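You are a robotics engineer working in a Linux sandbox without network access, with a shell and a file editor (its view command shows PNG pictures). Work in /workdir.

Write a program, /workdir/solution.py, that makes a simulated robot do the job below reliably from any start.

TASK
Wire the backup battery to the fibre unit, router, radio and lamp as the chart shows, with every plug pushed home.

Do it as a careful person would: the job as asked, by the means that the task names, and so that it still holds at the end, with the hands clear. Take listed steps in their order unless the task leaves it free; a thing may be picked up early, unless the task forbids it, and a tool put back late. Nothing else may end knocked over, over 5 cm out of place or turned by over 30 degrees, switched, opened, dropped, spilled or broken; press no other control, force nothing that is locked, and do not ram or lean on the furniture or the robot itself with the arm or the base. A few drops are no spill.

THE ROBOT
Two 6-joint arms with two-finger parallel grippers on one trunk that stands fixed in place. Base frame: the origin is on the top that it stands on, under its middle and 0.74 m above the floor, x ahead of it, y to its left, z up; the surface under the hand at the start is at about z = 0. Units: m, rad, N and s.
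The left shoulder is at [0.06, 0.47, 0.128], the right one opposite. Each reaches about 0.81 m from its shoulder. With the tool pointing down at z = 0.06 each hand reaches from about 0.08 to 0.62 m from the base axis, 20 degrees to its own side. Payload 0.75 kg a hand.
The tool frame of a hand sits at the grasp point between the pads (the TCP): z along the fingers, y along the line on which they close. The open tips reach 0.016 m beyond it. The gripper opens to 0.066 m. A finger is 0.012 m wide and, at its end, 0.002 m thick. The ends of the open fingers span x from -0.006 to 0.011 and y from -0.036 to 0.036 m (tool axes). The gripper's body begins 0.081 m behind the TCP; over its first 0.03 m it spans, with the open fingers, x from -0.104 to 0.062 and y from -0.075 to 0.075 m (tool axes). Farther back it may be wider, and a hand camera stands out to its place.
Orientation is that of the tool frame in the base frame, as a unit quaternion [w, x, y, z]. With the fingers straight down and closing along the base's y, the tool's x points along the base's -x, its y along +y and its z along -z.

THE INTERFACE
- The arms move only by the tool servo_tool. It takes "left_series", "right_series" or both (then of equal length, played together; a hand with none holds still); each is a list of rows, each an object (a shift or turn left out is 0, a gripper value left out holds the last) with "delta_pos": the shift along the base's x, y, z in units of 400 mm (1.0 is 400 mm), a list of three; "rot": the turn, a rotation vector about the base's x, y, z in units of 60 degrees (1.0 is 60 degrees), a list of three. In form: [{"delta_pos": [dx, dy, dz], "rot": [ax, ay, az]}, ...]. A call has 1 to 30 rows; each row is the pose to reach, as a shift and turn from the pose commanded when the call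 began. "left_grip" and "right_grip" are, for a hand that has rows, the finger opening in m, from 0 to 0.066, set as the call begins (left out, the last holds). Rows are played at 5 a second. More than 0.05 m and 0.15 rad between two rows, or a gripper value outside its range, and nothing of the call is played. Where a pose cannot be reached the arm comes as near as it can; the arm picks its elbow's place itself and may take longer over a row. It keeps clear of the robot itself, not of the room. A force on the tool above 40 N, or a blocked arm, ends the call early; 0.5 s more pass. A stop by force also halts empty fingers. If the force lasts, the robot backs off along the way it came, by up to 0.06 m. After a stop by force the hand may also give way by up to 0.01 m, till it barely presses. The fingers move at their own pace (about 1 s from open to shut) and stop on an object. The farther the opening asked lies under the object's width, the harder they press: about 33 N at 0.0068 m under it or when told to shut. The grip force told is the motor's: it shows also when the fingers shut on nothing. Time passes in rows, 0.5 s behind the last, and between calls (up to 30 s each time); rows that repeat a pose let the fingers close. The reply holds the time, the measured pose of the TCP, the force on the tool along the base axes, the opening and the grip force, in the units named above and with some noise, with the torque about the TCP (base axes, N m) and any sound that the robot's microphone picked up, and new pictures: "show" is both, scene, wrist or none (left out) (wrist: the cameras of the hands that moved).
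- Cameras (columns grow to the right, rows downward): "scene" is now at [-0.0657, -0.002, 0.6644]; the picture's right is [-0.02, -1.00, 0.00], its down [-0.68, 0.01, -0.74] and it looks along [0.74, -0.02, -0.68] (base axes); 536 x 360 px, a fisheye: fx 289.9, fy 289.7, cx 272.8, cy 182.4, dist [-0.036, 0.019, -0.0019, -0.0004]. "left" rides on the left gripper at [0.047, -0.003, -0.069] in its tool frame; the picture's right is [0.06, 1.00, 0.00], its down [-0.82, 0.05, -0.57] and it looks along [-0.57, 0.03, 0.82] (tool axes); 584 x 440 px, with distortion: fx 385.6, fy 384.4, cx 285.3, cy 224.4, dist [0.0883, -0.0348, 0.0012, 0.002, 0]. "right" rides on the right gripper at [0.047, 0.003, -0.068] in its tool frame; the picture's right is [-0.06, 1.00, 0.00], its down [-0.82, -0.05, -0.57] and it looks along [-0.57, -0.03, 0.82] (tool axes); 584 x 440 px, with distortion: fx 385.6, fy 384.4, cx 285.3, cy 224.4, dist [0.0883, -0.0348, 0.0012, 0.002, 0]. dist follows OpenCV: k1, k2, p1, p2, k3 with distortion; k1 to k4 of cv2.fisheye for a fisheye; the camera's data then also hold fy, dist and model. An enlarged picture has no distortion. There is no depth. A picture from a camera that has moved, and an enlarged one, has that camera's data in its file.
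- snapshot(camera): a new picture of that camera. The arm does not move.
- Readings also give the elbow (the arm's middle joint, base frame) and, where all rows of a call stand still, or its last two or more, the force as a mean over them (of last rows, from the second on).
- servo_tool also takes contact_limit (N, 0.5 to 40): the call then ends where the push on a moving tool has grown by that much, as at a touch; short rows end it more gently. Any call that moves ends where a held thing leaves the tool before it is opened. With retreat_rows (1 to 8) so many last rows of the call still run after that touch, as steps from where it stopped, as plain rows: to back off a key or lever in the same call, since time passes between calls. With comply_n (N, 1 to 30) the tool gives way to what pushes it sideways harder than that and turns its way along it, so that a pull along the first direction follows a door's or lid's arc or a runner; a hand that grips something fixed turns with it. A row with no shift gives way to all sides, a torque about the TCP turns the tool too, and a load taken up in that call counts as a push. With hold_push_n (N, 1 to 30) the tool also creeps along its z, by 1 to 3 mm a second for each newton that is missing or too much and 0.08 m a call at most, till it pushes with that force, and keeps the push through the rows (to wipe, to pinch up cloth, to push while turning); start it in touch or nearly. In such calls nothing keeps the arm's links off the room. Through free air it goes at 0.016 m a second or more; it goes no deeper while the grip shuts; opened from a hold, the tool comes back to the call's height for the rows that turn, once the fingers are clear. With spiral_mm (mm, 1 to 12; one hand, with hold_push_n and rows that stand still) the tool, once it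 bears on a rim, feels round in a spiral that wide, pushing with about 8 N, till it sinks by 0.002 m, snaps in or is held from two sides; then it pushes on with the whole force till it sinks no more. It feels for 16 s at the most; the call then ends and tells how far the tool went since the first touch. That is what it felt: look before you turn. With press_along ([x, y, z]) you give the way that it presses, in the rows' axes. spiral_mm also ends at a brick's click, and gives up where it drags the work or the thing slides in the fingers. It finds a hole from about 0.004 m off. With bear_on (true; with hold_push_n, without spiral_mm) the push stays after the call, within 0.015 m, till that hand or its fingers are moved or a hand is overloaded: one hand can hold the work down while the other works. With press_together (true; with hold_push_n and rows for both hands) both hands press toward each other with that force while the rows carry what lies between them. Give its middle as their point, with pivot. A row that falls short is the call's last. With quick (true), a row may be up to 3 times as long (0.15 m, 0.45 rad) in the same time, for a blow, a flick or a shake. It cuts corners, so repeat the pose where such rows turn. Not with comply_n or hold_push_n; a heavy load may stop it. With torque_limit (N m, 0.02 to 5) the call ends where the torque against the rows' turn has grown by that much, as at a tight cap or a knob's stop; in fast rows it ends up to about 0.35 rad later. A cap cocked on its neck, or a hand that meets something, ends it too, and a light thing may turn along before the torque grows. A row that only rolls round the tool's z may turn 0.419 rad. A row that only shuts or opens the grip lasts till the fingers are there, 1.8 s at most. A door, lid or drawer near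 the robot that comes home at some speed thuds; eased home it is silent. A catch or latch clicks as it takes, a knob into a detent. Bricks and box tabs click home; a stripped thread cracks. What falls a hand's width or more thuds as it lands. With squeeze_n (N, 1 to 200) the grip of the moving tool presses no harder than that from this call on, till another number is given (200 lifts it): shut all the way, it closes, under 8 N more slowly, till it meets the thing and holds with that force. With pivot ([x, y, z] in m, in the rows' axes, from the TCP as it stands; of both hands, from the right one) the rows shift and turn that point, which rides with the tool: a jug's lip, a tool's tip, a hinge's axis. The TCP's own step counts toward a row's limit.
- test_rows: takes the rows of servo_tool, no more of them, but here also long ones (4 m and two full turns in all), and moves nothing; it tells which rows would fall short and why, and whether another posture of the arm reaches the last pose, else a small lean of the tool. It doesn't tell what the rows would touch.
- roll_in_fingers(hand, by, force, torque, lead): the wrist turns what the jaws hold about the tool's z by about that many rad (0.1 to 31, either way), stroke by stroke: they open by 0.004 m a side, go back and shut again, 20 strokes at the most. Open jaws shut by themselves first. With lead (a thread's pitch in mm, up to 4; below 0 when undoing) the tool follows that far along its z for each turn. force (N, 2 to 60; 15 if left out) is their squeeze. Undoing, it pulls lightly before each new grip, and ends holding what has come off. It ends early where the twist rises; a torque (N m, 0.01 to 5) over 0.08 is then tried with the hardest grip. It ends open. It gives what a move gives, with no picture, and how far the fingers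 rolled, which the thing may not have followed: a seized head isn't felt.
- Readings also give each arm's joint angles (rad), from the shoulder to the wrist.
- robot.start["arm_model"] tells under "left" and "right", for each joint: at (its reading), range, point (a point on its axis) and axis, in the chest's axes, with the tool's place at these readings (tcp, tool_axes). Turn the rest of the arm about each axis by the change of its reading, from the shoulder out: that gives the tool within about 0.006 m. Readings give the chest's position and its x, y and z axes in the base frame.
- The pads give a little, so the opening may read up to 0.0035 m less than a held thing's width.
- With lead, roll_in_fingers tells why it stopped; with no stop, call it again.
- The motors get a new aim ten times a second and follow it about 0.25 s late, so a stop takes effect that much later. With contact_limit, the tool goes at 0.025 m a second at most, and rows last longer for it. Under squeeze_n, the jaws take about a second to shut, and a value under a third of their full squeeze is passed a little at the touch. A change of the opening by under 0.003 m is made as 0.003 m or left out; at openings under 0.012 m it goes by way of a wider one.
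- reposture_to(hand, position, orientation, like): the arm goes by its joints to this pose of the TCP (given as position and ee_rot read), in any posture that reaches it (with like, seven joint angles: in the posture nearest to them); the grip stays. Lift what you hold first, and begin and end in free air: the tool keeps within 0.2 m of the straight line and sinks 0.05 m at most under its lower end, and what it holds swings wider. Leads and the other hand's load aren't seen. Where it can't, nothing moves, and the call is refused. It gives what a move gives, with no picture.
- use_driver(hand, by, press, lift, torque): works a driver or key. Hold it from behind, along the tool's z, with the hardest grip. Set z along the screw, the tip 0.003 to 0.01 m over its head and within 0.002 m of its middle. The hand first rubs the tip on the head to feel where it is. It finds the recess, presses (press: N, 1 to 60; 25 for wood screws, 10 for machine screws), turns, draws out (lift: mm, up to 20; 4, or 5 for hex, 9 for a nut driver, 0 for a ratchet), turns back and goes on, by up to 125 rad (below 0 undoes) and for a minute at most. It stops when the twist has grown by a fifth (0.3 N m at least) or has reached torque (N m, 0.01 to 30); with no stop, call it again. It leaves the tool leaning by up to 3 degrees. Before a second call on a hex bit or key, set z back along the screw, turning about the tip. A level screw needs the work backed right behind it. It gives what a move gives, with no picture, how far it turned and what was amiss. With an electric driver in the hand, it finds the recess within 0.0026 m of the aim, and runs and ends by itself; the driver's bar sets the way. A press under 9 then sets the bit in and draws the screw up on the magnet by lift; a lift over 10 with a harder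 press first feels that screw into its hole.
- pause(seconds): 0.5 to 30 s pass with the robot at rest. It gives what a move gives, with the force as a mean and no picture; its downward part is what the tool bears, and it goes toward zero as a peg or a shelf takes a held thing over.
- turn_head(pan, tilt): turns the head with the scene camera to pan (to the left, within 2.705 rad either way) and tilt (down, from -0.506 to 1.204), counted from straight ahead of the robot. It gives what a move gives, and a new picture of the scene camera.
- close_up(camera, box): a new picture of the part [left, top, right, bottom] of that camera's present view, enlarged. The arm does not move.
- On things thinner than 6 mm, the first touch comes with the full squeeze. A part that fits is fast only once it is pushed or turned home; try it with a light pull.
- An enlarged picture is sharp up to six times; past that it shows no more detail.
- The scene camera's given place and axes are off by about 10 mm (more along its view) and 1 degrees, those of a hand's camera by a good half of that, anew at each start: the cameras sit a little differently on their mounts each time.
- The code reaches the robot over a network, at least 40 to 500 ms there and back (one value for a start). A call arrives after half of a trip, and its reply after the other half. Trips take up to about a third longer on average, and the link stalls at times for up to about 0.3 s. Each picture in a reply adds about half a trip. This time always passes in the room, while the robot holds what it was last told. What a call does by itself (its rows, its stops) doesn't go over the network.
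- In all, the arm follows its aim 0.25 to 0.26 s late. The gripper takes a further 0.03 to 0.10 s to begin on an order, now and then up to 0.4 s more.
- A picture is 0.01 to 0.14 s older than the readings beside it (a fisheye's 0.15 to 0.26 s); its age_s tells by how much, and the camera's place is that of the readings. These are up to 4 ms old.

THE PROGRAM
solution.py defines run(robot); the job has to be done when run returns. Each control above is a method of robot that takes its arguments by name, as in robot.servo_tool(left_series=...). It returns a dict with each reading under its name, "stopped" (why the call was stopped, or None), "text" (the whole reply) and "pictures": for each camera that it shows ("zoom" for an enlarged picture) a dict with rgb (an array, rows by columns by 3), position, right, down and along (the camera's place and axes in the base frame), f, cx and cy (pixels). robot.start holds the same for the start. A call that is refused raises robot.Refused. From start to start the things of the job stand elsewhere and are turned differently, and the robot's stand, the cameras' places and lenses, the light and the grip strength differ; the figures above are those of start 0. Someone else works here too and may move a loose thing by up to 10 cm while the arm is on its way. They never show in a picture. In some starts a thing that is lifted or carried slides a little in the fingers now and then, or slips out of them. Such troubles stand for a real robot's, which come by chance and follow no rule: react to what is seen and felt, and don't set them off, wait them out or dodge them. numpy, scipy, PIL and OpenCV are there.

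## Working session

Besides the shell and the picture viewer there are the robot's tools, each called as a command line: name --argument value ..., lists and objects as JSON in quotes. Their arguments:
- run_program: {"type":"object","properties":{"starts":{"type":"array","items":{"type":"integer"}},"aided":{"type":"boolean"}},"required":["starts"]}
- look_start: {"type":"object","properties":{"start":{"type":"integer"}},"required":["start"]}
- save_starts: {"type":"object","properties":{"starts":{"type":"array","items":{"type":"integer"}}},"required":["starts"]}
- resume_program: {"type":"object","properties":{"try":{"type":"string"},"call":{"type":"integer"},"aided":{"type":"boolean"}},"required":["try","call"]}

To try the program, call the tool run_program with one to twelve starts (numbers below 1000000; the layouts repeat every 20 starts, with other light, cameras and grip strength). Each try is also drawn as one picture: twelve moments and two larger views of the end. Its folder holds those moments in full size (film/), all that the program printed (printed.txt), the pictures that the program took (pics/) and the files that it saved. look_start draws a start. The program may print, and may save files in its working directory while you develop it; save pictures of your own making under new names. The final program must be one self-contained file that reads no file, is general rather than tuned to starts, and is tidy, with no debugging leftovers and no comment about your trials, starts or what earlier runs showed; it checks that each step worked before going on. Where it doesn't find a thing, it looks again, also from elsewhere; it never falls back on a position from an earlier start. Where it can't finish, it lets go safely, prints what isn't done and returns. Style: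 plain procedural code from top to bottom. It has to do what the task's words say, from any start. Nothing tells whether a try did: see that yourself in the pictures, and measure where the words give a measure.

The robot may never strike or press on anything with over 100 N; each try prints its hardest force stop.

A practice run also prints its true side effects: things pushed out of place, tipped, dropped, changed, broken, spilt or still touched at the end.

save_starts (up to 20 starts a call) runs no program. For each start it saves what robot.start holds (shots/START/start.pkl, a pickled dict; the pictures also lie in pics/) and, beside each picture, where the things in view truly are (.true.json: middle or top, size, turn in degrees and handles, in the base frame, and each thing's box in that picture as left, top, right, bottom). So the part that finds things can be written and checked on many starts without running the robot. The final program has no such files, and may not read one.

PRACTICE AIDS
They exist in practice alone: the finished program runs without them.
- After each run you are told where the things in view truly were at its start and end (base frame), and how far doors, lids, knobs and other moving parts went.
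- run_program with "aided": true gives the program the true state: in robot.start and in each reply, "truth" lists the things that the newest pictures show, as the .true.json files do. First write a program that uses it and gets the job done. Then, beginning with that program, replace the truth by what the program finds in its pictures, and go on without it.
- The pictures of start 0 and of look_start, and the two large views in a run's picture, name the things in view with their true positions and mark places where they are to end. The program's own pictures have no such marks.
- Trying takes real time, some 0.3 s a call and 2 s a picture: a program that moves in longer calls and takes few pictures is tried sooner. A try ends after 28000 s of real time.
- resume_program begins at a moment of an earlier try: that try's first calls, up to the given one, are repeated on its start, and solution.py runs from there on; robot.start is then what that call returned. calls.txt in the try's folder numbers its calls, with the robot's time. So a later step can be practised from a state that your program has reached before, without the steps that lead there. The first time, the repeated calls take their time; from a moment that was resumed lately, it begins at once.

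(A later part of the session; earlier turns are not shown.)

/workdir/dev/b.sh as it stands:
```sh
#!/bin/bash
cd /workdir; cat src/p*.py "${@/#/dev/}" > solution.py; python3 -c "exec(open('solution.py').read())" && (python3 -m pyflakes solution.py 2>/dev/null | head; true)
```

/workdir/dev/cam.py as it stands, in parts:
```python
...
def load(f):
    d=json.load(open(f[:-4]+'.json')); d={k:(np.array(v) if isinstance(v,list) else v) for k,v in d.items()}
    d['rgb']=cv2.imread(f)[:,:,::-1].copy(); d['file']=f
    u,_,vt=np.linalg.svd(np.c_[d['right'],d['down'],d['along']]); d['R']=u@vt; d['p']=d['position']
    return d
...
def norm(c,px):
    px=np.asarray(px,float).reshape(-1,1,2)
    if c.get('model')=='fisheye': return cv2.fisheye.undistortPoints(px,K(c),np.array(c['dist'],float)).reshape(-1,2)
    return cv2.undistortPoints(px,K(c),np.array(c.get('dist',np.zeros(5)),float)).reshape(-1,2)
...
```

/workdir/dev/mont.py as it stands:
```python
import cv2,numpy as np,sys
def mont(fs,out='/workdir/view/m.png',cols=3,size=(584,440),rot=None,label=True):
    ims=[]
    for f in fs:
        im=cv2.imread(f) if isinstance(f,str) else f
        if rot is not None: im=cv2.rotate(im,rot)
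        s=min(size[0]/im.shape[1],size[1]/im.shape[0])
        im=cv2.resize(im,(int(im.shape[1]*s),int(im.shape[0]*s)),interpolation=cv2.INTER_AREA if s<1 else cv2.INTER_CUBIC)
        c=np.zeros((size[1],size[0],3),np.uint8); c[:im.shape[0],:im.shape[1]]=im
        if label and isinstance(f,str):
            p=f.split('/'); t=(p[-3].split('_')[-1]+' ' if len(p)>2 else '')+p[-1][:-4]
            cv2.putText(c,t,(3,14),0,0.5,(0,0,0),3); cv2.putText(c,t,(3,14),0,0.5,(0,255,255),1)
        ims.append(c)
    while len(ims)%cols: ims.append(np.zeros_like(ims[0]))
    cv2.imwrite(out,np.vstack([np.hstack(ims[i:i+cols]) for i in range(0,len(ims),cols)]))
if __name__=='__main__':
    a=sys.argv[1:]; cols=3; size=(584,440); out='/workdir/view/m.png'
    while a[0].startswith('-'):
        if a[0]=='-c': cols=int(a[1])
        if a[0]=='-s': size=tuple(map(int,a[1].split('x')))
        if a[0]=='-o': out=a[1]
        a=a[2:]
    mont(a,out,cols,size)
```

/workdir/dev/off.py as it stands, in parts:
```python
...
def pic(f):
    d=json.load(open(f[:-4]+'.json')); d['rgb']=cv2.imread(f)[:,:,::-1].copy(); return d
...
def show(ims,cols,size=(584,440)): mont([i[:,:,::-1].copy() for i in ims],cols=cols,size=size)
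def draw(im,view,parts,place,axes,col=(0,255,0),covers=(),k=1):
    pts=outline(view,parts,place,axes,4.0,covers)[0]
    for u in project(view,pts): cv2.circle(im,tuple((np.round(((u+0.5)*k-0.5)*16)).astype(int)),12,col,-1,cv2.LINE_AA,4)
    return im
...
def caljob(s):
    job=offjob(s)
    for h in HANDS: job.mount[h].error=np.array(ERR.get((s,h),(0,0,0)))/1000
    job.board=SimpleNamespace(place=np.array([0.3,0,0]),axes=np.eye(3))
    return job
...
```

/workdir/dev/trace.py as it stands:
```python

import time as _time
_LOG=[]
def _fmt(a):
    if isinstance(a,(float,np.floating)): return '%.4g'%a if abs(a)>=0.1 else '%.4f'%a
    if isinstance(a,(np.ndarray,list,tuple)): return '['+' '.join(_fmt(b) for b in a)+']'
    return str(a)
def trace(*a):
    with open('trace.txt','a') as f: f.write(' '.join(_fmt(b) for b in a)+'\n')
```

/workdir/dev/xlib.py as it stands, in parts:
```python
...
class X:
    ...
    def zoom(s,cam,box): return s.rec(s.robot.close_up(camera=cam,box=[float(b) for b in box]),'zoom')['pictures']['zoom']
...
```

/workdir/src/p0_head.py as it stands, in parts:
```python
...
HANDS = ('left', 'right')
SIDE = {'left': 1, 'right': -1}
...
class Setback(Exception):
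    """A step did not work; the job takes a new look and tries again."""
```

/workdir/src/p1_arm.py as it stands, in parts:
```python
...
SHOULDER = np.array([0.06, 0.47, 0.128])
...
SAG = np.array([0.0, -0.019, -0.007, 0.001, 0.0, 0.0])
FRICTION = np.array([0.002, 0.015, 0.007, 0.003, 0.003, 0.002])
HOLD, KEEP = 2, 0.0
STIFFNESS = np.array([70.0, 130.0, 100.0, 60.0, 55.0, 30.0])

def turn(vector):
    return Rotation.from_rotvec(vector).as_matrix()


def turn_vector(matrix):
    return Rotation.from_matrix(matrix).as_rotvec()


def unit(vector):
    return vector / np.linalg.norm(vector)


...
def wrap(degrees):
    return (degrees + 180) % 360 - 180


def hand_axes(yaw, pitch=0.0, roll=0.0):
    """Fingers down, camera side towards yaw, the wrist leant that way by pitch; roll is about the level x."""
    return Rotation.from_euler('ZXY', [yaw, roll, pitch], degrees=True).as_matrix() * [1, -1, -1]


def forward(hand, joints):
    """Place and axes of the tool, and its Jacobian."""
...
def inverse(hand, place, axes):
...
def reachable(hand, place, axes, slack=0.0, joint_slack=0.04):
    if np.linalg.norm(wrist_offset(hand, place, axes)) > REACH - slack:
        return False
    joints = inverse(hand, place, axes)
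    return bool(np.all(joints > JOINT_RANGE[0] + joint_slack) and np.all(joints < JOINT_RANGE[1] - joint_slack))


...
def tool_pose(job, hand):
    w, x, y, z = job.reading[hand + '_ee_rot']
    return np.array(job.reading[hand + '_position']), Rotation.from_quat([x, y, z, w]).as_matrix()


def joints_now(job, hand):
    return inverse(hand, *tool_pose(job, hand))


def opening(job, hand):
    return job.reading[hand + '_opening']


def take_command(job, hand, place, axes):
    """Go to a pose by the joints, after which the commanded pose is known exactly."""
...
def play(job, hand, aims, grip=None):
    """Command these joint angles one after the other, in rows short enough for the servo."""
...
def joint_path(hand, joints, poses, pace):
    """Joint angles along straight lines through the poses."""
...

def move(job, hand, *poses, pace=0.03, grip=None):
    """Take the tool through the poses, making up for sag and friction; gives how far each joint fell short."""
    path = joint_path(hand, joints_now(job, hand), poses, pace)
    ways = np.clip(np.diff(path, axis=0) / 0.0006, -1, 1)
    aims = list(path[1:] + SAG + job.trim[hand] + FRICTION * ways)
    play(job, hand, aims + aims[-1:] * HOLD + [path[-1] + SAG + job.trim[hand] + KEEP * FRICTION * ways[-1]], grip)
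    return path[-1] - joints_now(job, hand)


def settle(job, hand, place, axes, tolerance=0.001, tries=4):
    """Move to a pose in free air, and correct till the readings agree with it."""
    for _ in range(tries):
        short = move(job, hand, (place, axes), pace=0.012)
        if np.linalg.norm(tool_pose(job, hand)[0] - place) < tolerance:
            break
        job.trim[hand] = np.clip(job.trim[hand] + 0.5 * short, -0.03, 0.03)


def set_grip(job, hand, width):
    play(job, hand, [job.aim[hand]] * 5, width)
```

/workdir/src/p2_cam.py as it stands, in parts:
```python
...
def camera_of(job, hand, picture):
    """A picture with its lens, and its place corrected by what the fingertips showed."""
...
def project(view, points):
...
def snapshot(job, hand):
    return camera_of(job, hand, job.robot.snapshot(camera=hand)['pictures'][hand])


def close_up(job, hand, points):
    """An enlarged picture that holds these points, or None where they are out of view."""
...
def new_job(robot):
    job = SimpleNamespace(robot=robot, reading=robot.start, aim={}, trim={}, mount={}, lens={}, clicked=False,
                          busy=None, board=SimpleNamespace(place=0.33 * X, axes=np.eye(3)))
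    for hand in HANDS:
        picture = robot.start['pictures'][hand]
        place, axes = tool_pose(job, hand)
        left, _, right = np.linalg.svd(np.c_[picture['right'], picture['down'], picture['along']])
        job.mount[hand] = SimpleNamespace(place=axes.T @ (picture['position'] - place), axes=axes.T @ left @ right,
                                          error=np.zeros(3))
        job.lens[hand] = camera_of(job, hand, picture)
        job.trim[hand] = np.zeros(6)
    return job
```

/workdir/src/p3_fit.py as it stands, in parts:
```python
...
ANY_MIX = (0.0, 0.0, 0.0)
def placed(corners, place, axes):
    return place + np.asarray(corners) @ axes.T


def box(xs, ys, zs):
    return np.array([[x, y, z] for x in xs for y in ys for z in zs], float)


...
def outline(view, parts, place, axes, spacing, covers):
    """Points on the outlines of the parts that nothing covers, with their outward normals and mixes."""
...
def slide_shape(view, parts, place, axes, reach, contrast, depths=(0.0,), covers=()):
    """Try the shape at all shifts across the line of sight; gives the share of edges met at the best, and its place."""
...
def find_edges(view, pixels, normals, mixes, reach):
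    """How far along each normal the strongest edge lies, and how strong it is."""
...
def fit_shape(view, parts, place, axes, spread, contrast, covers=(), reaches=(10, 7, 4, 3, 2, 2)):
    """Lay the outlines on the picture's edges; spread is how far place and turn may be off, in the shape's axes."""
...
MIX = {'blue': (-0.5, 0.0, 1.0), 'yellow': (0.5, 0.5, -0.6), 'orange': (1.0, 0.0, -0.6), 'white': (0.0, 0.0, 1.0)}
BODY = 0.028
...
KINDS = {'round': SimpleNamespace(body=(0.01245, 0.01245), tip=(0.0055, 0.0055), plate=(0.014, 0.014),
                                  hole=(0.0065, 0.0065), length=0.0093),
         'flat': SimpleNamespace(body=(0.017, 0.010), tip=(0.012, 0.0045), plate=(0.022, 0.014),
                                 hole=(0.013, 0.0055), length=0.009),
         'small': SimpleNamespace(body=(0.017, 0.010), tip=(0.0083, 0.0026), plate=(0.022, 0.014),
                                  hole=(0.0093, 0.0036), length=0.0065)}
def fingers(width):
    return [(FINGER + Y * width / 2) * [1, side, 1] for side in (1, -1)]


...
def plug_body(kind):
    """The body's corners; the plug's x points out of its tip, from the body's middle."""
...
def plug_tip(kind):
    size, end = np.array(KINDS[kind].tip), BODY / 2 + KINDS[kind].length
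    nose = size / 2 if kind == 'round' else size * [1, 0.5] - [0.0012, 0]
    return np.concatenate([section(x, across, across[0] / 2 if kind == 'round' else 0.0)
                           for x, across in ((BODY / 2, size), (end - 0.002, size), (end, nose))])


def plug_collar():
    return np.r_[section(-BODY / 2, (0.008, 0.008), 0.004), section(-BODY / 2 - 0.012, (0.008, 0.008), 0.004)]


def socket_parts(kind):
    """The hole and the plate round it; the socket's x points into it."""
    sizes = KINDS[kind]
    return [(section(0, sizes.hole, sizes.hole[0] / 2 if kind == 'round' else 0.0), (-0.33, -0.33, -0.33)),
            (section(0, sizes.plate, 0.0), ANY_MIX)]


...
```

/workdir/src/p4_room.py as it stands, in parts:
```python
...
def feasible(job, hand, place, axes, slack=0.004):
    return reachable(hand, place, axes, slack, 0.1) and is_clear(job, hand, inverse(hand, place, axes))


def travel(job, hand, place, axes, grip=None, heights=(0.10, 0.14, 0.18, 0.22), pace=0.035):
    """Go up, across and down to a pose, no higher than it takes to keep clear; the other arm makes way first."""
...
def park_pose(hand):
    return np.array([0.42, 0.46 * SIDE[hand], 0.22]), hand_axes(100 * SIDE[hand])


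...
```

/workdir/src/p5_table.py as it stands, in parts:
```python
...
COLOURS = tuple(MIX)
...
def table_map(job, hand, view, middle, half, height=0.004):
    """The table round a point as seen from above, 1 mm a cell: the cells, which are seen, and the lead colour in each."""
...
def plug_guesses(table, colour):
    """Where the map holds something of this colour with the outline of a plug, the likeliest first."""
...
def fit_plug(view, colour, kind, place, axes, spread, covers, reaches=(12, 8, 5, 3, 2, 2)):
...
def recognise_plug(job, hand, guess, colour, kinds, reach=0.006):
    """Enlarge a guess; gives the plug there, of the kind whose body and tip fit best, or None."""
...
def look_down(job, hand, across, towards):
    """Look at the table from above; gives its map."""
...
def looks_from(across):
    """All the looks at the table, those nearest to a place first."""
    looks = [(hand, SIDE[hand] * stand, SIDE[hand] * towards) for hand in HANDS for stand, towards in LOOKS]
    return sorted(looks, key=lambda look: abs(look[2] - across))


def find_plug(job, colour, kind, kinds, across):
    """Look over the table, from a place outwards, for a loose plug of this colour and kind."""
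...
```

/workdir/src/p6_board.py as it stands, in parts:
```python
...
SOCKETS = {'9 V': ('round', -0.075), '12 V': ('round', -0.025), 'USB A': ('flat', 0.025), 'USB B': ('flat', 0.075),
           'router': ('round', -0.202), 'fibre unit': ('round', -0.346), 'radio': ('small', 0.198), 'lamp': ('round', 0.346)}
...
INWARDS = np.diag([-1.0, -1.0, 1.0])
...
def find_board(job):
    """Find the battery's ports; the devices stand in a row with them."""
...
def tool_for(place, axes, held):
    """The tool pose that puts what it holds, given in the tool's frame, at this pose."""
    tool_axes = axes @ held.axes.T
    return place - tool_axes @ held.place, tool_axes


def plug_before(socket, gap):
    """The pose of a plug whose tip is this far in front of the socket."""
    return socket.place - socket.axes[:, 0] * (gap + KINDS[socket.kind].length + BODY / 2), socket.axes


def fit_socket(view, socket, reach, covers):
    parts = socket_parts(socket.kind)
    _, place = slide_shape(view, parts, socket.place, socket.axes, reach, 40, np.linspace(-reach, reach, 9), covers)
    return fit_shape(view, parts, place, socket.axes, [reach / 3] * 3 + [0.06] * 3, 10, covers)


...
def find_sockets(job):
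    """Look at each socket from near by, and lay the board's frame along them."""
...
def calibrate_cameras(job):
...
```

```bash
cd /workdir; python3 - <<'E'
s=open('src/p1_arm.py').read()
s=s.replace("HOLD, KEEP = 2, 0.0\n","")
a=s.index("def move("); b=s.index("def settle")
s=s[:a]+'''def move(job, hand, *poses, pace=0.03, grip=None):
    """Take the tool through the poses, making up for sag and friction; gives how far each joint fell short."""
    path, aims = joint_path(hand, joints_now(job, hand), poses, pace), []
    for joints, step in zip(path[1:], np.diff(path, axis=0)):
        job.way[hand] = np.where(np.abs(step) > 0.001, np.sign(step), job.way[hand])
        aims.append(joints + SAG + FRICTION * job.way[hand] + job.trim[hand])
    play(job, hand, aims + aims[-1:] * 2, grip)
    return path[-1] - joints_now(job, hand)


def nudge(job, hand, place, axes, pace=0.012, gain=0.6):
    """A short move in free air, from whose shortfall the next one learns."""
    short = move(job, hand, (place, axes), pace=pace)
    job.trim[hand] = np.clip(job.trim[hand] + gain * short, -0.03, 0.03)


'''+s[s.index("def set_grip"):]
open('src/p1_arm.py','w').write(s)
s=open('src/p2_cam.py').read()
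s=s.replace("aim={}, trim={}","aim={}, way={}, trim={}").replace("job.trim[hand] = np.zeros(6)","job.way[hand], job.trim[hand] = np.zeros(6), np.zeros(6)")
open('src/p2_cam.py','w').write(s)
E
cat > src/p7_pick.py <<'E'
# ---------------------------------------------------------------- picking plugs up and laying them down
# A grip is a hand with a facing (180 when the plug points away from the camera, else 0), a pitch and a roll.

PAD_MIDDLE = 0.004
PUSH_GRIP = -0.005
LOOK_HEIGHTS = (0.06, 0.025)


def bearing_of(axes):
    return np.degrees(np.arctan2(axes[1, 0], axes[0, 0]))


def lying(kind, place, bearing):
    return SimpleNamespace(kind=kind, place=np.r_[place[:2], KINDS[kind].body[1] / 2], axes=turn(Z * np.radians(bearing)))


def grip_pose(plug, grip, shift=PUSH_GRIP):
    """The tool pose that holds a plug this far ahead of its middle, the fingertips just off the table."""
    pitch = np.radians(grip.pitch)
    slope = np.clip(np.arcsin(plug.axes[2, 0]), -0.15, 0.15)
    axes = turn(Z * np.radians(bearing_of(plug.axes))) @ turn(-Y * slope) @ hand_axes(grip.facing, grip.pitch, grip.roll)
    depth = 0.016 - (KINDS[plug.kind].body[1] / 2 - 0.0004 - 0.005 * abs(np.sin(pitch))) / np.cos(pitch)
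    return plug.place + plug.axes[:, 0] * shift - axes @ [PAD_MIDDLE, 0, depth], axes


def can_take(job, plug, grip, slack):
    place, axes = grip_pose(plug, grip)
    return feasible(job, grip.hand, place, axes, slack) and reachable(grip.hand, place - axes[:, 2] * 0.045, axes, slack - 0.005)


def turns_short_way(hand, first, second):
    """Whether the wrist gets from one pose to the other without winding the lead round the long way."""
    midway = forward(hand, (inverse(hand, *first) + inverse(hand, *second)) / 2)[1]
    return midway[:2, 1] @ unit(first[1][:2, 1] + second[1][:2, 1] + 1e-9) > 0.5


def upright_grip(job, plug, hand, facing, slack, pitches=range(-40, 31, 10)):
    """The least leaning grip with this hand and facing that reaches the plug, or None."""
    for pitch, roll in sorted(((pitch, roll) for pitch in pitches for roll in range(-30, 31, 10)),
                              key=lambda lean: np.hypot(lean[0] - 3, 1.6 * lean[1])):
        grip = SimpleNamespace(hand=hand, facing=facing, pitch=pitch, roll=roll)
        if can_take(job, plug, grip, slack):
            return grip
    return None


def push_pose(socket, grip, gap):
    """The tool pose that holds a plug with this grip, its tip at a gap from the socket."""
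    place, axes = plug_before(socket, gap)
    return grip_pose(SimpleNamespace(kind=socket.kind, place=place, axes=axes), SimpleNamespace(**{**vars(grip), 'roll': 0}))


def stances(job, socket):
    """The hands and pitches with which a plug can be pushed into a socket, the best first."""
    grips = [SimpleNamespace(hand=hand, facing=180, pitch=pitch, roll=0) for pitch in (18, 14, 22, 11, 26, 8, 5) for hand in HANDS]
    return [grip for grip in grips if feasible(job, grip.hand, *push_pose(socket, grip, -KINDS[socket.kind].length))
            and reachable(grip.hand, *push_pose(socket, grip, 0.008), 0.003)]


def pushing_grip(job, plug, socket, slack):
    """A grip that takes the plug where it lies and can push it into the socket, or None."""
    for roll in (0, 10, -10, 20, -20) if plug.kind == 'round' else (0, 8, -8):
        for stance in socket.stances:
            grip = SimpleNamespace(**{**vars(stance), 'roll': roll})
            if can_take(job, plug, grip, slack) and turns_short_way(grip.hand, grip_pose(plug, grip), push_pose(socket, grip, 0)):
                return grip
    return None


def plan_shift(job, plug, wanted, turn_by, socket=None):
    """Choose a grip, and a free place near the wanted one to lay the plug down, turned; from there it is to reach a socket."""
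    table = look_down(job, *looks_from(wanted[1])[0])
    others = (table.colours >= 0) & (table.colours != COLOURS.index(plug.colour))
    room = cv2.distanceTransform((~others).astype(np.uint8), cv2.DIST_L2, 3) / 1000
    bearing = bearing_of(plug.axes) + turn_by
    spots = []
    for cell, free in zip(table.cells[::15, ::15].reshape(-1, 3), room[::15, ::15].ravel()):
        ahead, across, _ = (cell - job.board.place) @ job.board.axes
        if 0.06 < ahead < 0.25 and abs(across) < 0.52:
            spots.append((np.linalg.norm(cell[:2] - wanted[:2]) + 8 * max(0.0, 0.035 - free), cell))
    spots = [cell for _, cell in sorted(spots, key=lambda spot: spot[0])]
    if socket:
        shoulder = SHOULDER * [1, SIDE[socket.stances[0].hand], 1]
        spots = ([cell for cell in spots if pushing_grip(job, lying(plug.kind, cell, bearing), socket, 0.012)]
                 + sorted(spots, key=lambda cell: np.linalg.norm(cell - shoulder)))
    grips = [upright_grip(job, plug, hand, facing, slack) for slack in (0.012, 0.0) for hand in HANDS for facing in (0, 180)]
    grips = sorted(filter(None, grips), key=lambda grip: np.hypot(grip.pitch, 1.6 * grip.roll) + grip.facing / 100)
    for cell in spots:
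        # The lead springs back, so the plug is turned a little too far.
        laid = lying(plug.kind, cell, bearing + np.clip(turn_by / 4, -22, 22))
        for grip in grips:
            put = upright_grip(job, laid, grip.hand, grip.facing, 0.0, range(max(grip.pitch - 20, -40), min(grip.pitch + 21, 31), 10))
            if put and turns_short_way(grip.hand, grip_pose(plug, grip), grip_pose(laid, put)):
                return grip, laid, put
    raise Setback('the %s plug lies out of reach' % plug.colour)


def cluttered(table, plug, shift):
    """How much of the other leads lies where the fingers would come down."""
    along, across, _ = np.moveaxis((table.cells - plug.place) @ turn(Z * np.radians(bearing_of(plug.axes))), -1, 0)
    beside = np.abs(across) - KINDS[plug.kind].body[0] / 2
    other = (table.colours >= 0) & (table.colours != COLOURS.index(plug.colour))
    return np.sum(other & (np.abs(along - shift) < 0.007) & (beside > 0.0005) & (beside < 0.009))


def held_now(job, hand, plug, view):
    """Fit the plug between the fingers; gives its pose in the tool's frame."""
    half = KINDS[plug.kind].body[0] / 2
    pads = [placed(box((-0.004, 0.011), (side * (half - 0.002), side * (half + 0.003)), (0.008, 0.011)), *view.tool)
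            for side in (1, -1)]
    place, axes = placed(plug.place, *view.tool), view.tool[1] @ plug.axes
    spread = [0.003, 0.002, 0.003, 0.05, 0.15, 0.05]
    fit = fit_plug(view, plug.colour, plug.kind, place, axes, spread, pads, (6, 4, 3, 2, 2))
    for pitch in (0.0, 0.2, -0.2) if fit.share < 0.85 else ():
        tilted = axes @ turn(Y * pitch)
        _, slid = slide_shape(view, [(plug_body(plug.kind), MIX[plug.colour])], place, tilted, 0.007, 40, (-0.002, 0.002), pads)
        fit = max(fit, fit_plug(view, plug.colour, plug.kind, slid, tilted, spread, pads, (16, 12, 8, 5, 3, 2)),
                  key=lambda candidate: candidate.share)
    fit.place, fit.axes = (fit.place - view.tool[0]) @ view.tool[1], view.tool[1].T @ fit.axes
    if plug.kind == 'round':
        across = unit(np.cross(np.cross(fit.axes[:, 0], plug.axes[:, 1]), fit.axes[:, 0]))
        fit.axes = np.c_[fit.axes[:, 0], across, np.cross(fit.axes[:, 0], across)]
    trace('held', fit.share, fit.place * 1000, np.degrees(turn_vector(fit.axes @ np.diag([-1, 1, -1.]))), opening(job, hand))
    if fit.share < 0.65 or abs(fit.place[1]) > 0.003:
        raise Setback('the %s plug is not between the fingers' % plug.colour)
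    return fit


def pick_up(job, plug, grip, shifts):
    """Take a plug off the table, where its sides are free; gives its pose in the tool's frame."""
    hand, width = grip.hand, KINDS[plug.kind].body[0]
    place, axes = grip_pose(plug, grip)
    travel(job, hand, place - axes[:, 2] * LOOK_HEIGHTS[0], axes, grip=0.05)
    table = table_map(job, hand, snapshot(job, hand), plug.place, (0.06, 0.06))
    guesses = [guess for guess in plug_guesses(table, plug.colour) if guess.axes[:, 0] @ plug.axes[:, 0] > 0.8]
    seen = guesses and recognise_plug(job, hand, guesses[0], plug.colour, [plug.kind])
    if not seen:
        raise Setback('the %s plug is no longer where it was' % plug.colour)
    shift = min(shifts, key=lambda shift: cluttered(table, seen, shift) // 6)
    crowded = cluttered(table, seen, shift) >= 12
    trace('pick', plug.colour, plug.kind, vars(grip), seen.place, bearing_of(seen.axes), shift, cluttered(table, seen, shift))
    place, axes = grip_pose(seen, grip, shift)
    if not feasible(job, hand, place, axes, -0.002):
        raise Setback('the %s plug lies otherwise than it seemed to' % plug.colour)
    nudge(job, hand, place - axes[:, 2] * LOOK_HEIGHTS[1], axes)
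    seen = recognise_plug(job, hand, seen, plug.colour, [plug.kind]) or seen
    place, axes = grip_pose(seen, grip, shift)
    set_grip(job, hand, width + 0.011)
    nudge(job, hand, place - axes[:, 2] * 0.013, axes)
    move(job, hand, (place + Z * (0.003 if crowded else 0.0), axes), pace=0.004)
    trace(' down', (tool_pose(job, hand)[0] - place) @ axes * 1000, place[2])
    set_grip(job, hand, 0.0)
    if abs(opening(job, hand) - width + 0.001) > 0.003:
        raise Setback('the fingers missed the %s plug (%.4f)' % (plug.colour, opening(job, hand)))
    lifted = place + Z * 0.035 + X * max(0.0, job.board.place[0] + 0.06 - place[0]), axes
    move(job, hand, (place + Z * 0.015, axes), lifted, pace=0.008)
    seen.place, seen.axes = (seen.place - place) @ axes * [1, 0, 1], hand_axes(grip.facing, grip.pitch).T
    return held_now(job, hand, seen, close_up(job, hand, placed(seen.place + box(*[(-0.017, 0.017)] * 2, [0.0]), *tool_pose(job, hand))))


def let_go(job, hand, width=0.032):
    """Open the fingers and draw them straight back."""
    set_grip(job, hand, width)
    place, axes = tool_pose(job, hand)
    move(job, hand, (place - axes[:, 2] * 0.03, axes), pace=0.008)


def shift_plug(job, plug, wanted, turn_by, socket=None):
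    grip, laid, put = plan_shift(job, plug, wanted, turn_by, socket)
    trace('shift', plug.place, bearing_of(plug.axes), 'to', laid.place, bearing_of(laid.axes), vars(put))
    pick_up(job, plug, grip, (0.0, -0.004, 0.004, -0.008, 0.008))
    place, axes = grip_pose(laid, put, 0.0)
    travel(job, grip.hand, place + Z * 0.02, axes, heights=(0.05, 0.08, 0.12, 0.16), pace=0.02)
    move(job, grip.hand, (place + Z * 0.002, axes), pace=0.006)
    let_go(job, grip.hand)
    return laid.place


E
cat > src/p8_push.py <<'E'
# ---------------------------------------------------------------- pushing a plug into its socket

def sight(job, hand, held, socket, reach):
    """One picture of the held plug and its socket: gives the plug in the tool's frame, and the socket as it is seen."""
    tool = tool_pose(job, hand)
    view = close_up(job, hand, np.r_[placed(held.place + box(*[(-0.017, 0.017)] * 2, [0.0]), *tool),
                                     placed(box([0.0], *[(-0.01 - reach, 0.01 + reach)] * 2), socket.place, socket.axes)])
    held = held_now(job, hand, held, view)
    pose = placed(held.place, *view.tool), view.tool[1] @ held.axes
    covers = ([placed(corners, *view.tool) for corners in fingers(opening(job, hand))]
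              + [placed(corners, *pose) for corners in (plug_body(held.kind), plug_tip(held.kind))])
    fit = fit_socket(view, socket, reach, covers)
    seen = SimpleNamespace(**{**vars(socket), **vars(fit)})
    tip = pose[0] + pose[1][:, 0] * (BODY / 2 + KINDS[held.kind].length)
    seen.miss = (tip - seen.place) @ seen.axes
    trace(' sight', fit.share, 'miss', seen.miss * 1000, np.degrees(turn_vector(seen.axes.T @ pose[1])), 'at', fit.place * 1000,
          np.degrees(turn_vector(fit.axes @ INWARDS)))
    return held, seen


def approach(job, hand, held, socket):
    """Bring the tip up to the hole in shorter and shorter steps, looking after each."""
    seen = socket
    for gap, reach in ((0.024, 0.012), (0.015, 0.006), (0.009, 0.003), (0.005, 0.003), (0.0025, 0.003)):
        pose = tool_for(*plug_before(seen, gap), held)
        if gap == 0.024:
            travel(job, hand, *pose, heights=(0.06, 0.08, 0.12, 0.16), pace=0.02)
        else:
            nudge(job, hand, *pose, pace=0.003, gain=0.9)
        held, seen = sight(job, hand, held, seen, reach)
    return held, seen


def press(job, hand, held, axes, way, force):
    """Aim the joints so that the tip, where it is, pushes along a way, with the tool in these axes."""
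    tip = held.place + held.axes[:, 0] * (BODY / 2 + KINDS[held.kind].length)
    joints = inverse(hand, placed(tip, *tool_pose(job, hand)) - axes @ tip, axes)
    torques = forward(hand, joints)[2].T @ np.r_[force * way, np.cross(axes @ tip, force * way)]
    aim = joints + SAG + job.trim[hand] + FRICTION * job.way[hand] + torques / STIFFNESS
    play(job, hand, list(np.linspace(job.aim[hand], aim, 5)[1:]) + [aim])
    return joints - joints_now(job, hand)


E
cat > dev/d3.py <<'E'
import pickle
def save(job,**kw):
    d={k:v for k,v in vars(job).items() if k not in('robot','reading')}; d['reading']={k:v for k,v in job.reading.items() if k!='pictures'}
    d.update(kw); pickle.dump(d,open('job.pkl','wb'))
def run(robot):
    job=new_job(robot)
    for hand in HANDS: take_command(job,hand,*park_pose(hand))
    calibrate_cameras(job); find_board(job); find_sockets(job)
    for s in job.sockets.values(): s.stances=stances(job,s); trace(s.name,[(g.hand,g.pitch) for g in s.stances])
    socket=job.sockets['fibre unit']
    for attempt in range(4):
        plug=find_plug(job,'yellow','round',['round'],socket.place[1])
        grip=pushing_grip(job,plug,socket,0.008)
        if grip: break
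        shift_plug(job,plug,socket.place+0.12*X,wrap(180-bearing_of(plug.axes)),socket)
    held=pick_up(job,plug,grip,(PUSH_GRIP,))
    held,seen=approach(job,grip.hand,held,socket)
    save(job,held=held,seen=seen,hand=grip.hand)
E
dev/b.sh trace.py d3.py
```

```text
(no output)
```

run_program --starts '[0]'

```text
start 0: the program ran to its end; ended at 159 s after 86 calls; force stops 0; side effects: bk yellow lead b is still touched; picture: runs/022_start0/film.png
truly, at the start (base frame, m): yellow lead middle [0.447, -0.094, 0.003]; yellow round plug middle [0.478, 0.149, 0.006], turned 7.0 degrees; yellow round plug middle [0.386, -0.333, 0.006], turned 170.0 degrees; blue lead middle [0.4, -0.004, 0.004]; blue round plug middle [0.407, 0.242, 0.006], turned 3.0 degrees; blue round plug middle [0.424, -0.248, 0.006], turned -162.0 degrees; white lead middle [0.516, -0.017, 0.003]; white flat plug middle [0.485, -0.26, 0.005], turned 173.0 degrees; white small flat plug middle [0.548, 0.226, 0.005], turned -7.0 degrees; orange lead middle [0.457, 0.096, 0.003]; orange flat plug middle [0.377, -0.128, 0.005], turned 148.0 degrees
truly, at the end (base frame, m): yellow lead middle [0.459, -0.196, 0.017]; yellow round plug middle [0.341, -0.368, 0.047], turned 94.0 degrees; blue lead middle [0.457, -0.006, 0.004]; blue round plug middle [0.447, 0.237, 0.006], turned -6.0 degrees; blue round plug middle [0.471, -0.249, 0.006], turned 176.0 degrees; white lead middle [0.517, -0.017, 0.003]; white flat plug middle [0.485, -0.26, 0.005], turned 174.0 degrees; white small flat plug middle [0.548, 0.226, 0.005], turned -7.0 degrees; orange lead middle [0.457, 0.096, 0.003]; orange flat plug middle [0.377, -0.128, 0.005], turned 148.0 degrees
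```

```bash
cd /workdir; tail -n +10 runs/022_start0/trace.txt
```

```text
USB A [[left 18] [left 14] [left 11] [right 11]]
USB B [[left 18] [left 14] [left 22] [left 11] [left 26]]
radio []
lamp [[left 18] [left 22] [left 26]]
12 V [[right 18] [right 14] [right 22] [right 11] [right 26]]
9 V [[right 18] [right 14] [right 22] [right 11] [right 26] [right 8]]
router [[right 18] [right 14] [right 22] [right 11] [right 26]]
fibre unit [[right 18] [right 14] [right 22] [right 11] [right 26] [right 8] [right 5]]
recognise yellow round 0.91 1 0.9764 True [0.3945 -0.3383 0.0117]
shift [0.3945 -0.3383 0.0117] -100.6 to [0.4434 -0.375 0.0062] 160.1 {'hand': 'right', 'facing': 0, 'pitch': 0, 'roll': 0}
recognise yellow round 0.8786 0.9296 0.9637 True [0.3892 -0.338 0.0083]
pick yellow round {'hand': 'right', 'facing': 0, 'pitch': 0, 'roll': 0} [0.3892 -0.338 0.0083] -99.29 0.0000 0
recognise yellow round 0.8949 0.9388 0.8563 True [0.3884 -0.3358 0.0080]
 down [-0.0603 -0.1499 0.2722] 0.0181
held 0.8466 [2.804 0.0628 9.678] [-0.6842 -0.0010 179.8] 0.0110
recognise yellow round 0.7391 1 0.9637 True [0.4492 -0.3838 0.0136]
recognise yellow round 0.7915 1 0.0000 True [0.4458 -0.3836 0.0088]
pick yellow round {'hand': 'right', 'facing': 180, 'pitch': 18, 'roll': -10} [0.4458 -0.3836 0.0088] -172 -0.0050 2
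recognise yellow round 0.816 1 0.0000 True [0.445 -0.3814 0.0080]
 down [0.3127 0.4456 -0.6043] 0.0199
held 0.9037 [-0.7561 0.0858 13.24] [0.0479 19.16 0.2838] 0.0108
held 0.96 [-1.009 0.0288 13.82] [0.0461 18.33 0.2598] 0.0108
 sight 0.9191 miss [-23.42 -0.0294 1.374] [-3.726 -2.176 -0.6401] at [315.7 -373.6 41.97] [-3.662 -1.181 1.245]
held 0.9888 [-0.5087 0.0976 12.87] [0.0582 19.79 0.3488] 0.0108
 sight 0.7986 miss [-15.81 -0.2984 3.149] [-0.5701 -0.1963 -0.2564] at [316.9 -373.5 42.21] [-3.908 -3.125 1.482]
held 0.8776 [-0.3444 0.1565 12.54] [0.0163 20.18 0.1199] 0.0108
 sight 0.955 miss [-9.051 -0.615 1.15] [-0.1761 -3.92 -0.7411] at [316.8 -373.5 41.83] [-4.185 -7.211 2.754]
held 0.9293 [-0.7535 0.105 13.3] [0.0094 19.07 0.0720] 0.0108
 sight 0.9293 miss [-2.799 -1.634 -0.0031] [-0.1042 -4.537 -0.0092] at [317.9 -373.1 42.38] [-4 -10.44 2.729]
held 0.9412 [-0.6768 0.1169 13.12] [0.0070 19.25 0.0586] 0.0108
 sight 0.9592 miss [-2.696 -0.864 0.9598] [-0.1 -0.123 -0.0973] at [317.8 -372.5 42.48] [-4.154 -10.71 2.845]
```

```bash
cd /workdir; ls runs/022_start0/pics | grep png | tail -12 | tr '\n' ' '; python3 dev/mont.py $(ls runs/022_start0/pics/*zoom.png | tail -6)
```

```text
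073_zoom.png 084_right.png 085_zoom.png 087_right.png 088_zoom.png 091_zoom.png 098_zoom.png 100_zoom.png 102_zoom.png 104_zoom.png 107_zoom.png 109_zoom.png 
```

View /workdir/view/m.png

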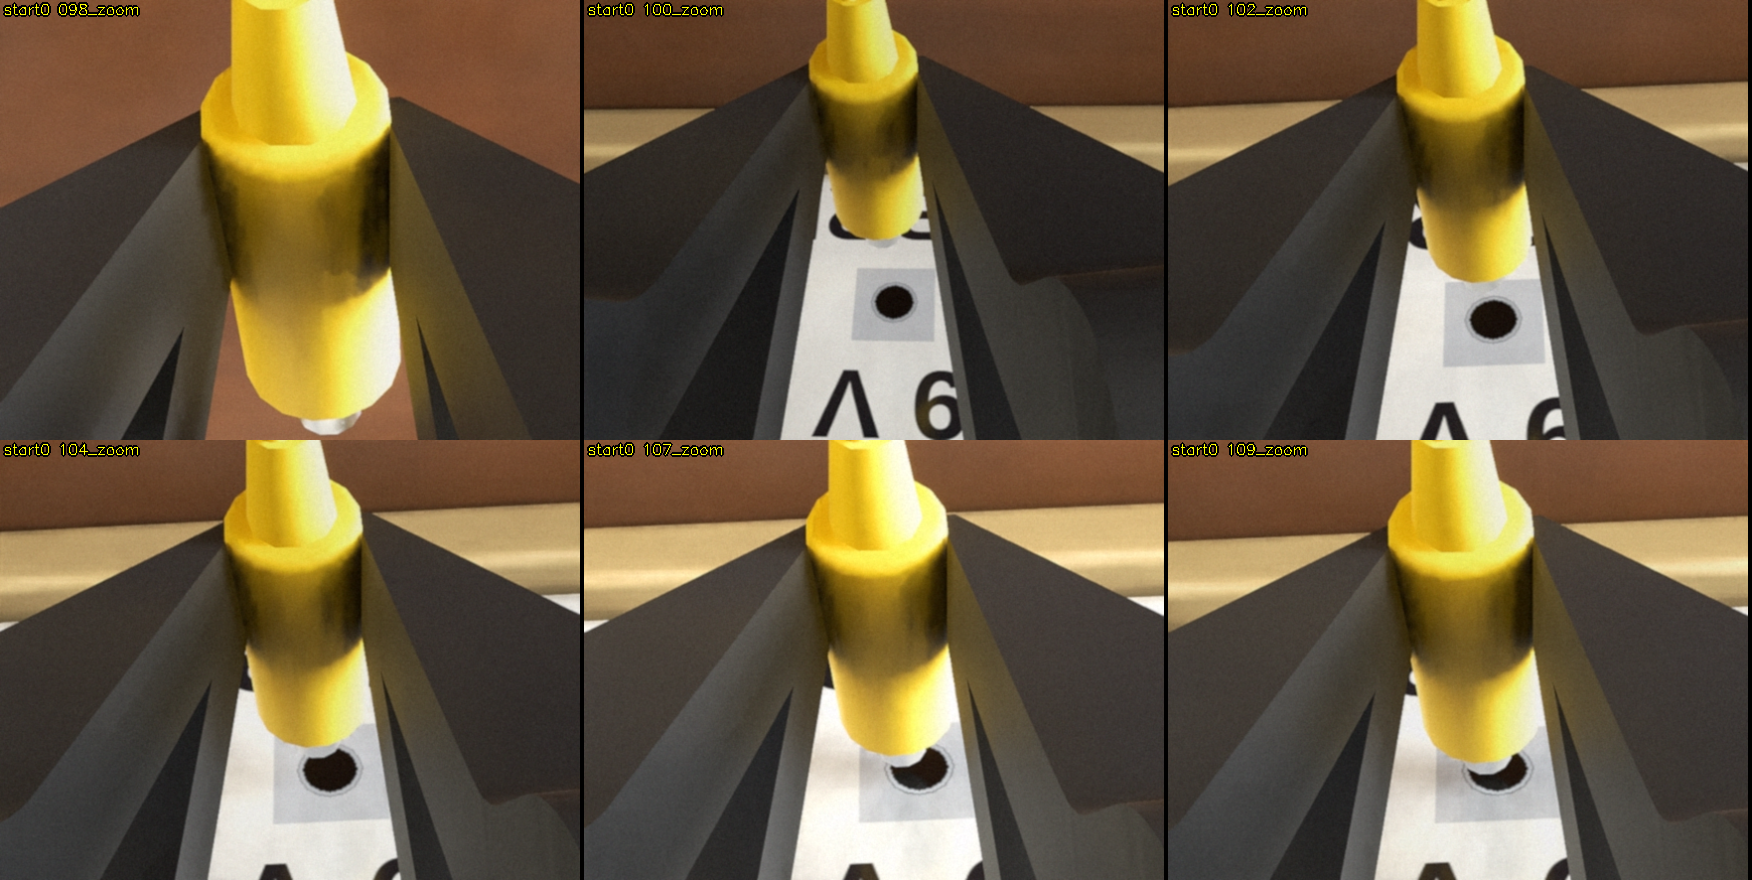

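```bash
cd /workdir; cat > dev/t8.py <<'E'
exec(open('/workdir/dev/off.py').read())
job=caljob(0)
def prism(N,R,ch=(0.0012,0.0012),ph=0.5):
    a=(np.arange(N)+ph)*2*np.pi/N
    ring=lambda x,r: np.c_[np.full(N,x),r*np.cos(a),r*np.sin(a)]
    return np.r_[ring(0.014,R),ring(-0.014+ch[0],R),ring(-0.014,R-ch[1])]
v=camera_of(job,'right',pic('/workdir/runs/022_start0/pics/098_zoom.png')); P,A=v.tool
pads=[placed(box((-0.005,0.012),(s*0.003,s*0.009),(0.007,0.013)),P,A) for s in(1,-1)]
ims=[]
for N in (8,10,12,16):
  for ph in (0,0.5):
   for R in (0.0060,0.0062,0.0065):
    parts=[(prism(N,R,ph=ph),ANY_MIX)]
    pl=P+A@[-0.0007,0,0.0132]; ax=A@turn(Y*np.radians(19))@np.diag([-1,1,-1.])
    for it in range(2):
        cov=pads+[placed(plug_collar(),pl,ax)]
        f=fit_shape(v,parts,pl,ax,[0.003,0.002,0.003,0.05,0.15,0.05],20,cov,(8,6,4,3,2)); pl,ax=f.place,f.axes
    pts,nr,mx=outline(v,parts,pl,ax,3,cov); g,st=find_edges(v,project(v,pts),nr,mx,4)
    rms=np.sqrt(np.mean(np.minimum(g**2,9)))
    ims.append((rms,N,ph,R,((pl-P)@A*1000).round(2),np.degrees(turn_vector(A.T@ax@np.diag([-1,1,-1.]))).round(1),draw(cv2.resize(v.rgb,None,fx=2,fy=2,interpolation=cv2.INTER_CUBIC),v,parts,pl,ax,covers=cov,k=2,col=(0,0,255))[:,300:900]))
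ims.sort(key=lambda r:r[0])
for r in ims[:8]: print(r[:-1])
show([r[-1] for r in ims[:3]],3,(600,886))
E
python3 dev/t8.py
```

```text
(np.float64(0.3928287253717863), 16, 0, 0.0062, array([-0.64,  0.05, 13.49]), array([-7.6, 17.7,  1.3]))
(np.float64(0.394437376357813), 16, 0.5, 0.0062, array([-0.68,  0.05, 13.55]), array([ 3.5, 17.7, -0.4]))
(np.float64(0.49874747415112575), 16, 0.5, 0.006, array([1.47, 0.32, 9.63]), array([ 3.6, 21.1, -0.2]))
(np.float64(0.5022960330958732), 16, 0, 0.006, array([1.44, 0.3 , 9.68]), array([-7.2, 21. ,  1.7]))
(np.float64(0.7089412504191884), 16, 0.5, 0.0065, array([-3.64, -0.32, 18.96]), array([ 3.4, 12.2, -0.6]))
(np.float64(0.7263509413281318), 16, 0, 0.0065, array([-3.67, -0.33, 19.02]), array([-6.7, 12.1,  0.5]))
(np.float64(0.8422446823273199), 12, 0, 0.0065, array([-3.99, -0.37, 19.64]), array([ 4.7, 10.7, -0.8]))
(np.float64(0.9235076164171533), 12, 0.5, 0.0062, array([ 0.04,  0.14, 12.28]), array([-2. , 18.7,  0.3]))
```

View /workdir/view/m.png

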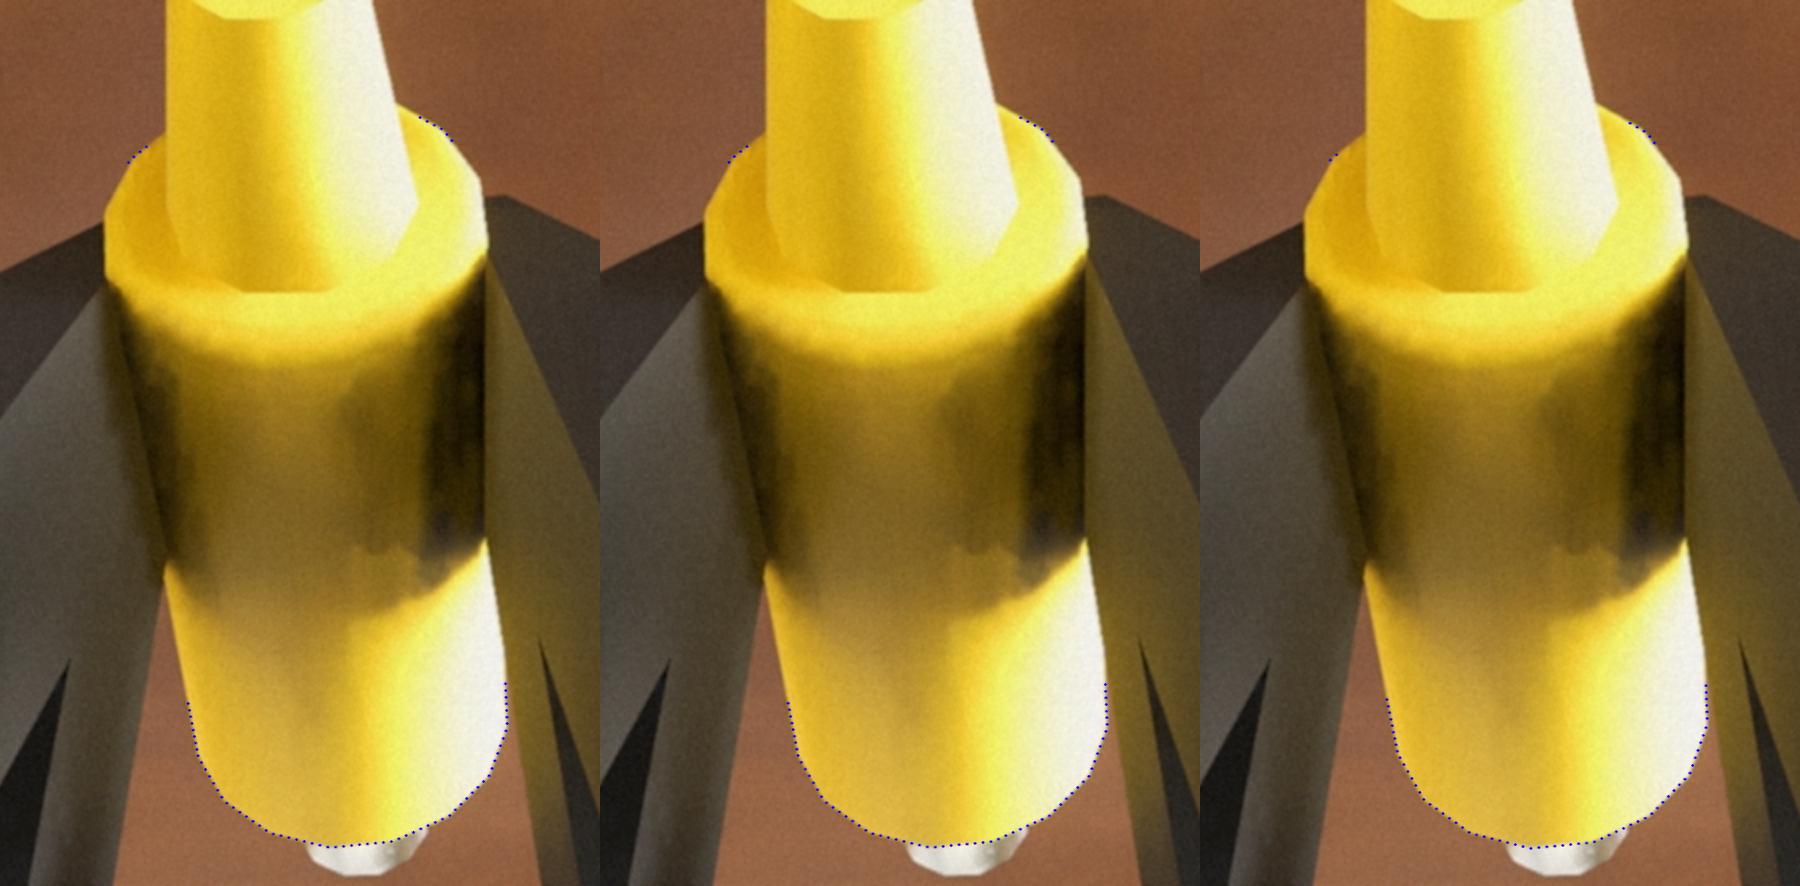

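```bash
cd /workdir; cat > dev/t9.py <<'E'
exec(open('/workdir/dev/off.py').read())
job=caljob(0)
def prism(R,r):
    a=np.arange(16)*np.pi/8
    ring=lambda x,r: np.c_[np.full(16,x),r*np.cos(a),r*np.sin(a)]
    return np.r_[ring(0.014,R),ring(-0.014+r,R),ring(-0.014+r*0.29,R-r*0.29),ring(-0.014,R-r)]
K,T,M=pickle.load(open('/workdir/runs/019_start0/kept.pkl','rb'))
L=[('012','orange round plug',1),('015','orange round plug',1),('019','yellow round plug',1),('022','yellow round plug',1),('034','blue round plug',0),('038','blue round plug',0)]
Rs=(6.0,6.1,6.2,6.25,6.3,6.4); rs=(0.8,1.2,1.6,2.0); tot=np.zeros((len(Rs),len(rs)))
for n,name,left in L:
    hand='left' if left else 'right'; t=T[(name,bool(left))]
    v=camera_of(job,hand,pic(f'/workdir/runs/015_start0/pics/{n}_zoom.png'))
    ax=turn(Z*np.radians(t['yaw']+90)); pl=np.array(t['centre'])
    sc,pl=slide_shape(v,[(plug_body('round'),MIX[name.split()[0]])],pl,ax,0.02,40,np.arange(-0.02,0.021,0.004))
    f=fit_plug(v,name.split()[0],'round',pl,ax,[0.005]*3+[0.05,0.05,0.1],[])
    for i,R in enumerate(Rs):
      for j,r in enumerate(rs):
        parts=[(prism(R/1000,r/1000),ANY_MIX)]; cov=[placed(plug_collar(),f.place,f.axes)]; best=9
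        for roll in (0,0.2):
            g=fit_shape(v,parts,f.place,f.axes@turn(X*roll),[0.01]*3+[0.1,0.05,0.1],20,cov,(5,3,2,2))
            pts,nr,mx=outline(v,parts,g.place,g.axes,3,cov); gp,st=find_edges(v,project(v,pts),nr,mx,3); best=min(best,np.sqrt(np.mean(np.minimum(gp**2,4))))
        tot[i,j]+=best/6
print(tot)
zs=sorted(glob.glob('/workdir/runs/021_start0/pics/*zoom.png'))[2:]
P=[[0.3191,0.0070,0.0384],[0.316,0.0477,0.0383],[0.317,0.1743,0.0387],[0.3187,0.3226,0.0393],[0.3199,-0.0450,0.0395],[0.3208,-0.0961,0.0408],[0.3197,-0.2279,0.0416],[0.3158,-0.3744,0.0419]]
ims=[]
for f,p,name in zip(zs,P,('USB A','USB B','radio','lamp','12 V','9 V','router','fibre unit')):
    hand='right' if name in('USB A','12 V','9 V','router','fibre unit') else 'left'; v=camera_of(job,hand,pic(f)); kind=SOCKETS[name][0]
    s=fit_socket(v,SimpleNamespace(kind=kind,place=np.array(p),axes=INWARDS),0.004,[])
    hp,pp=socket_parts(kind)
    s=fit_shape(v,[pp],s.place,s.axes,[0.002]*3+[0.03]*3,10,[],(3,2,2))
    out=[]
    for part in (hp,pp):
        pts,nr,mx=outline(v,[part],s.place,s.axes,2,[]); gp,st=find_edges(v,project(v,pts),nr,mx,4); sc=v.focal[0]/np.linalg.norm(s.place-v.place)/1000
        out.append([np.median(gp[m])/sc/k for m,k in((nr[:,0]>0.9,1),(nr[:,0]<-0.9,1),(nr[:,1]>0.9,0.7),(nr[:,1]<-0.9,0.7))])
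    print(name,np.array(out[0]).round(2),np.array(out[1]).round(2),round(sc,1))
    c=project(v,s.place).astype(int); ims.append(cv2.resize(v.rgb[max(c[1]-75,0):c[1]+75,max(c[0]-100,0):c[0]+100],None,fx=2,fy=2,interpolation=cv2.INTER_CUBIC))
show(ims,4,(400,300))
E
python3 dev/t9.py
```

```text
[[0.915 0.811 0.74  0.627]
 [0.724 0.59  0.526 0.504]
 [0.336 0.312 0.406 0.649]
 [0.314 0.401 0.574 0.859]
 [0.461 0.606 0.815 0.874]
 [0.669 1.    0.909 1.088]]
USB A [-0.12  0.05 -0.42  0.2 ] [-0.01 -0.01 -0.01 -0.01] 5.1
USB B [ 0.16 -0.03 -0.34  0.31] [-0.   -0.01  0.    0.01] 5.1
radio [ 0.2  -0.03 -0.44  0.2 ] [-0.01 -0.   -0.01  0.  ] 5.2
lamp [ 0.16 -0.26 -0.46  0.27] [-0.  0. -0.  0.] 5.3
12 V [-0.07 -0.12 -0.52  0.06] [ 0. -0. -0.  0.] 5.3
9 V [-0.23  0.03 -0.59  0.14] [-0.    0.    0.02  0.  ] 5.2
router [-0.13 -0.06 -0.57  0.19] [-0.   -0.   -0.01  0.  ] 5.2
fibre unit [-0.15  0.15 -0.64  0.37] [ 0. -0. -0.  0.] 5.1
```

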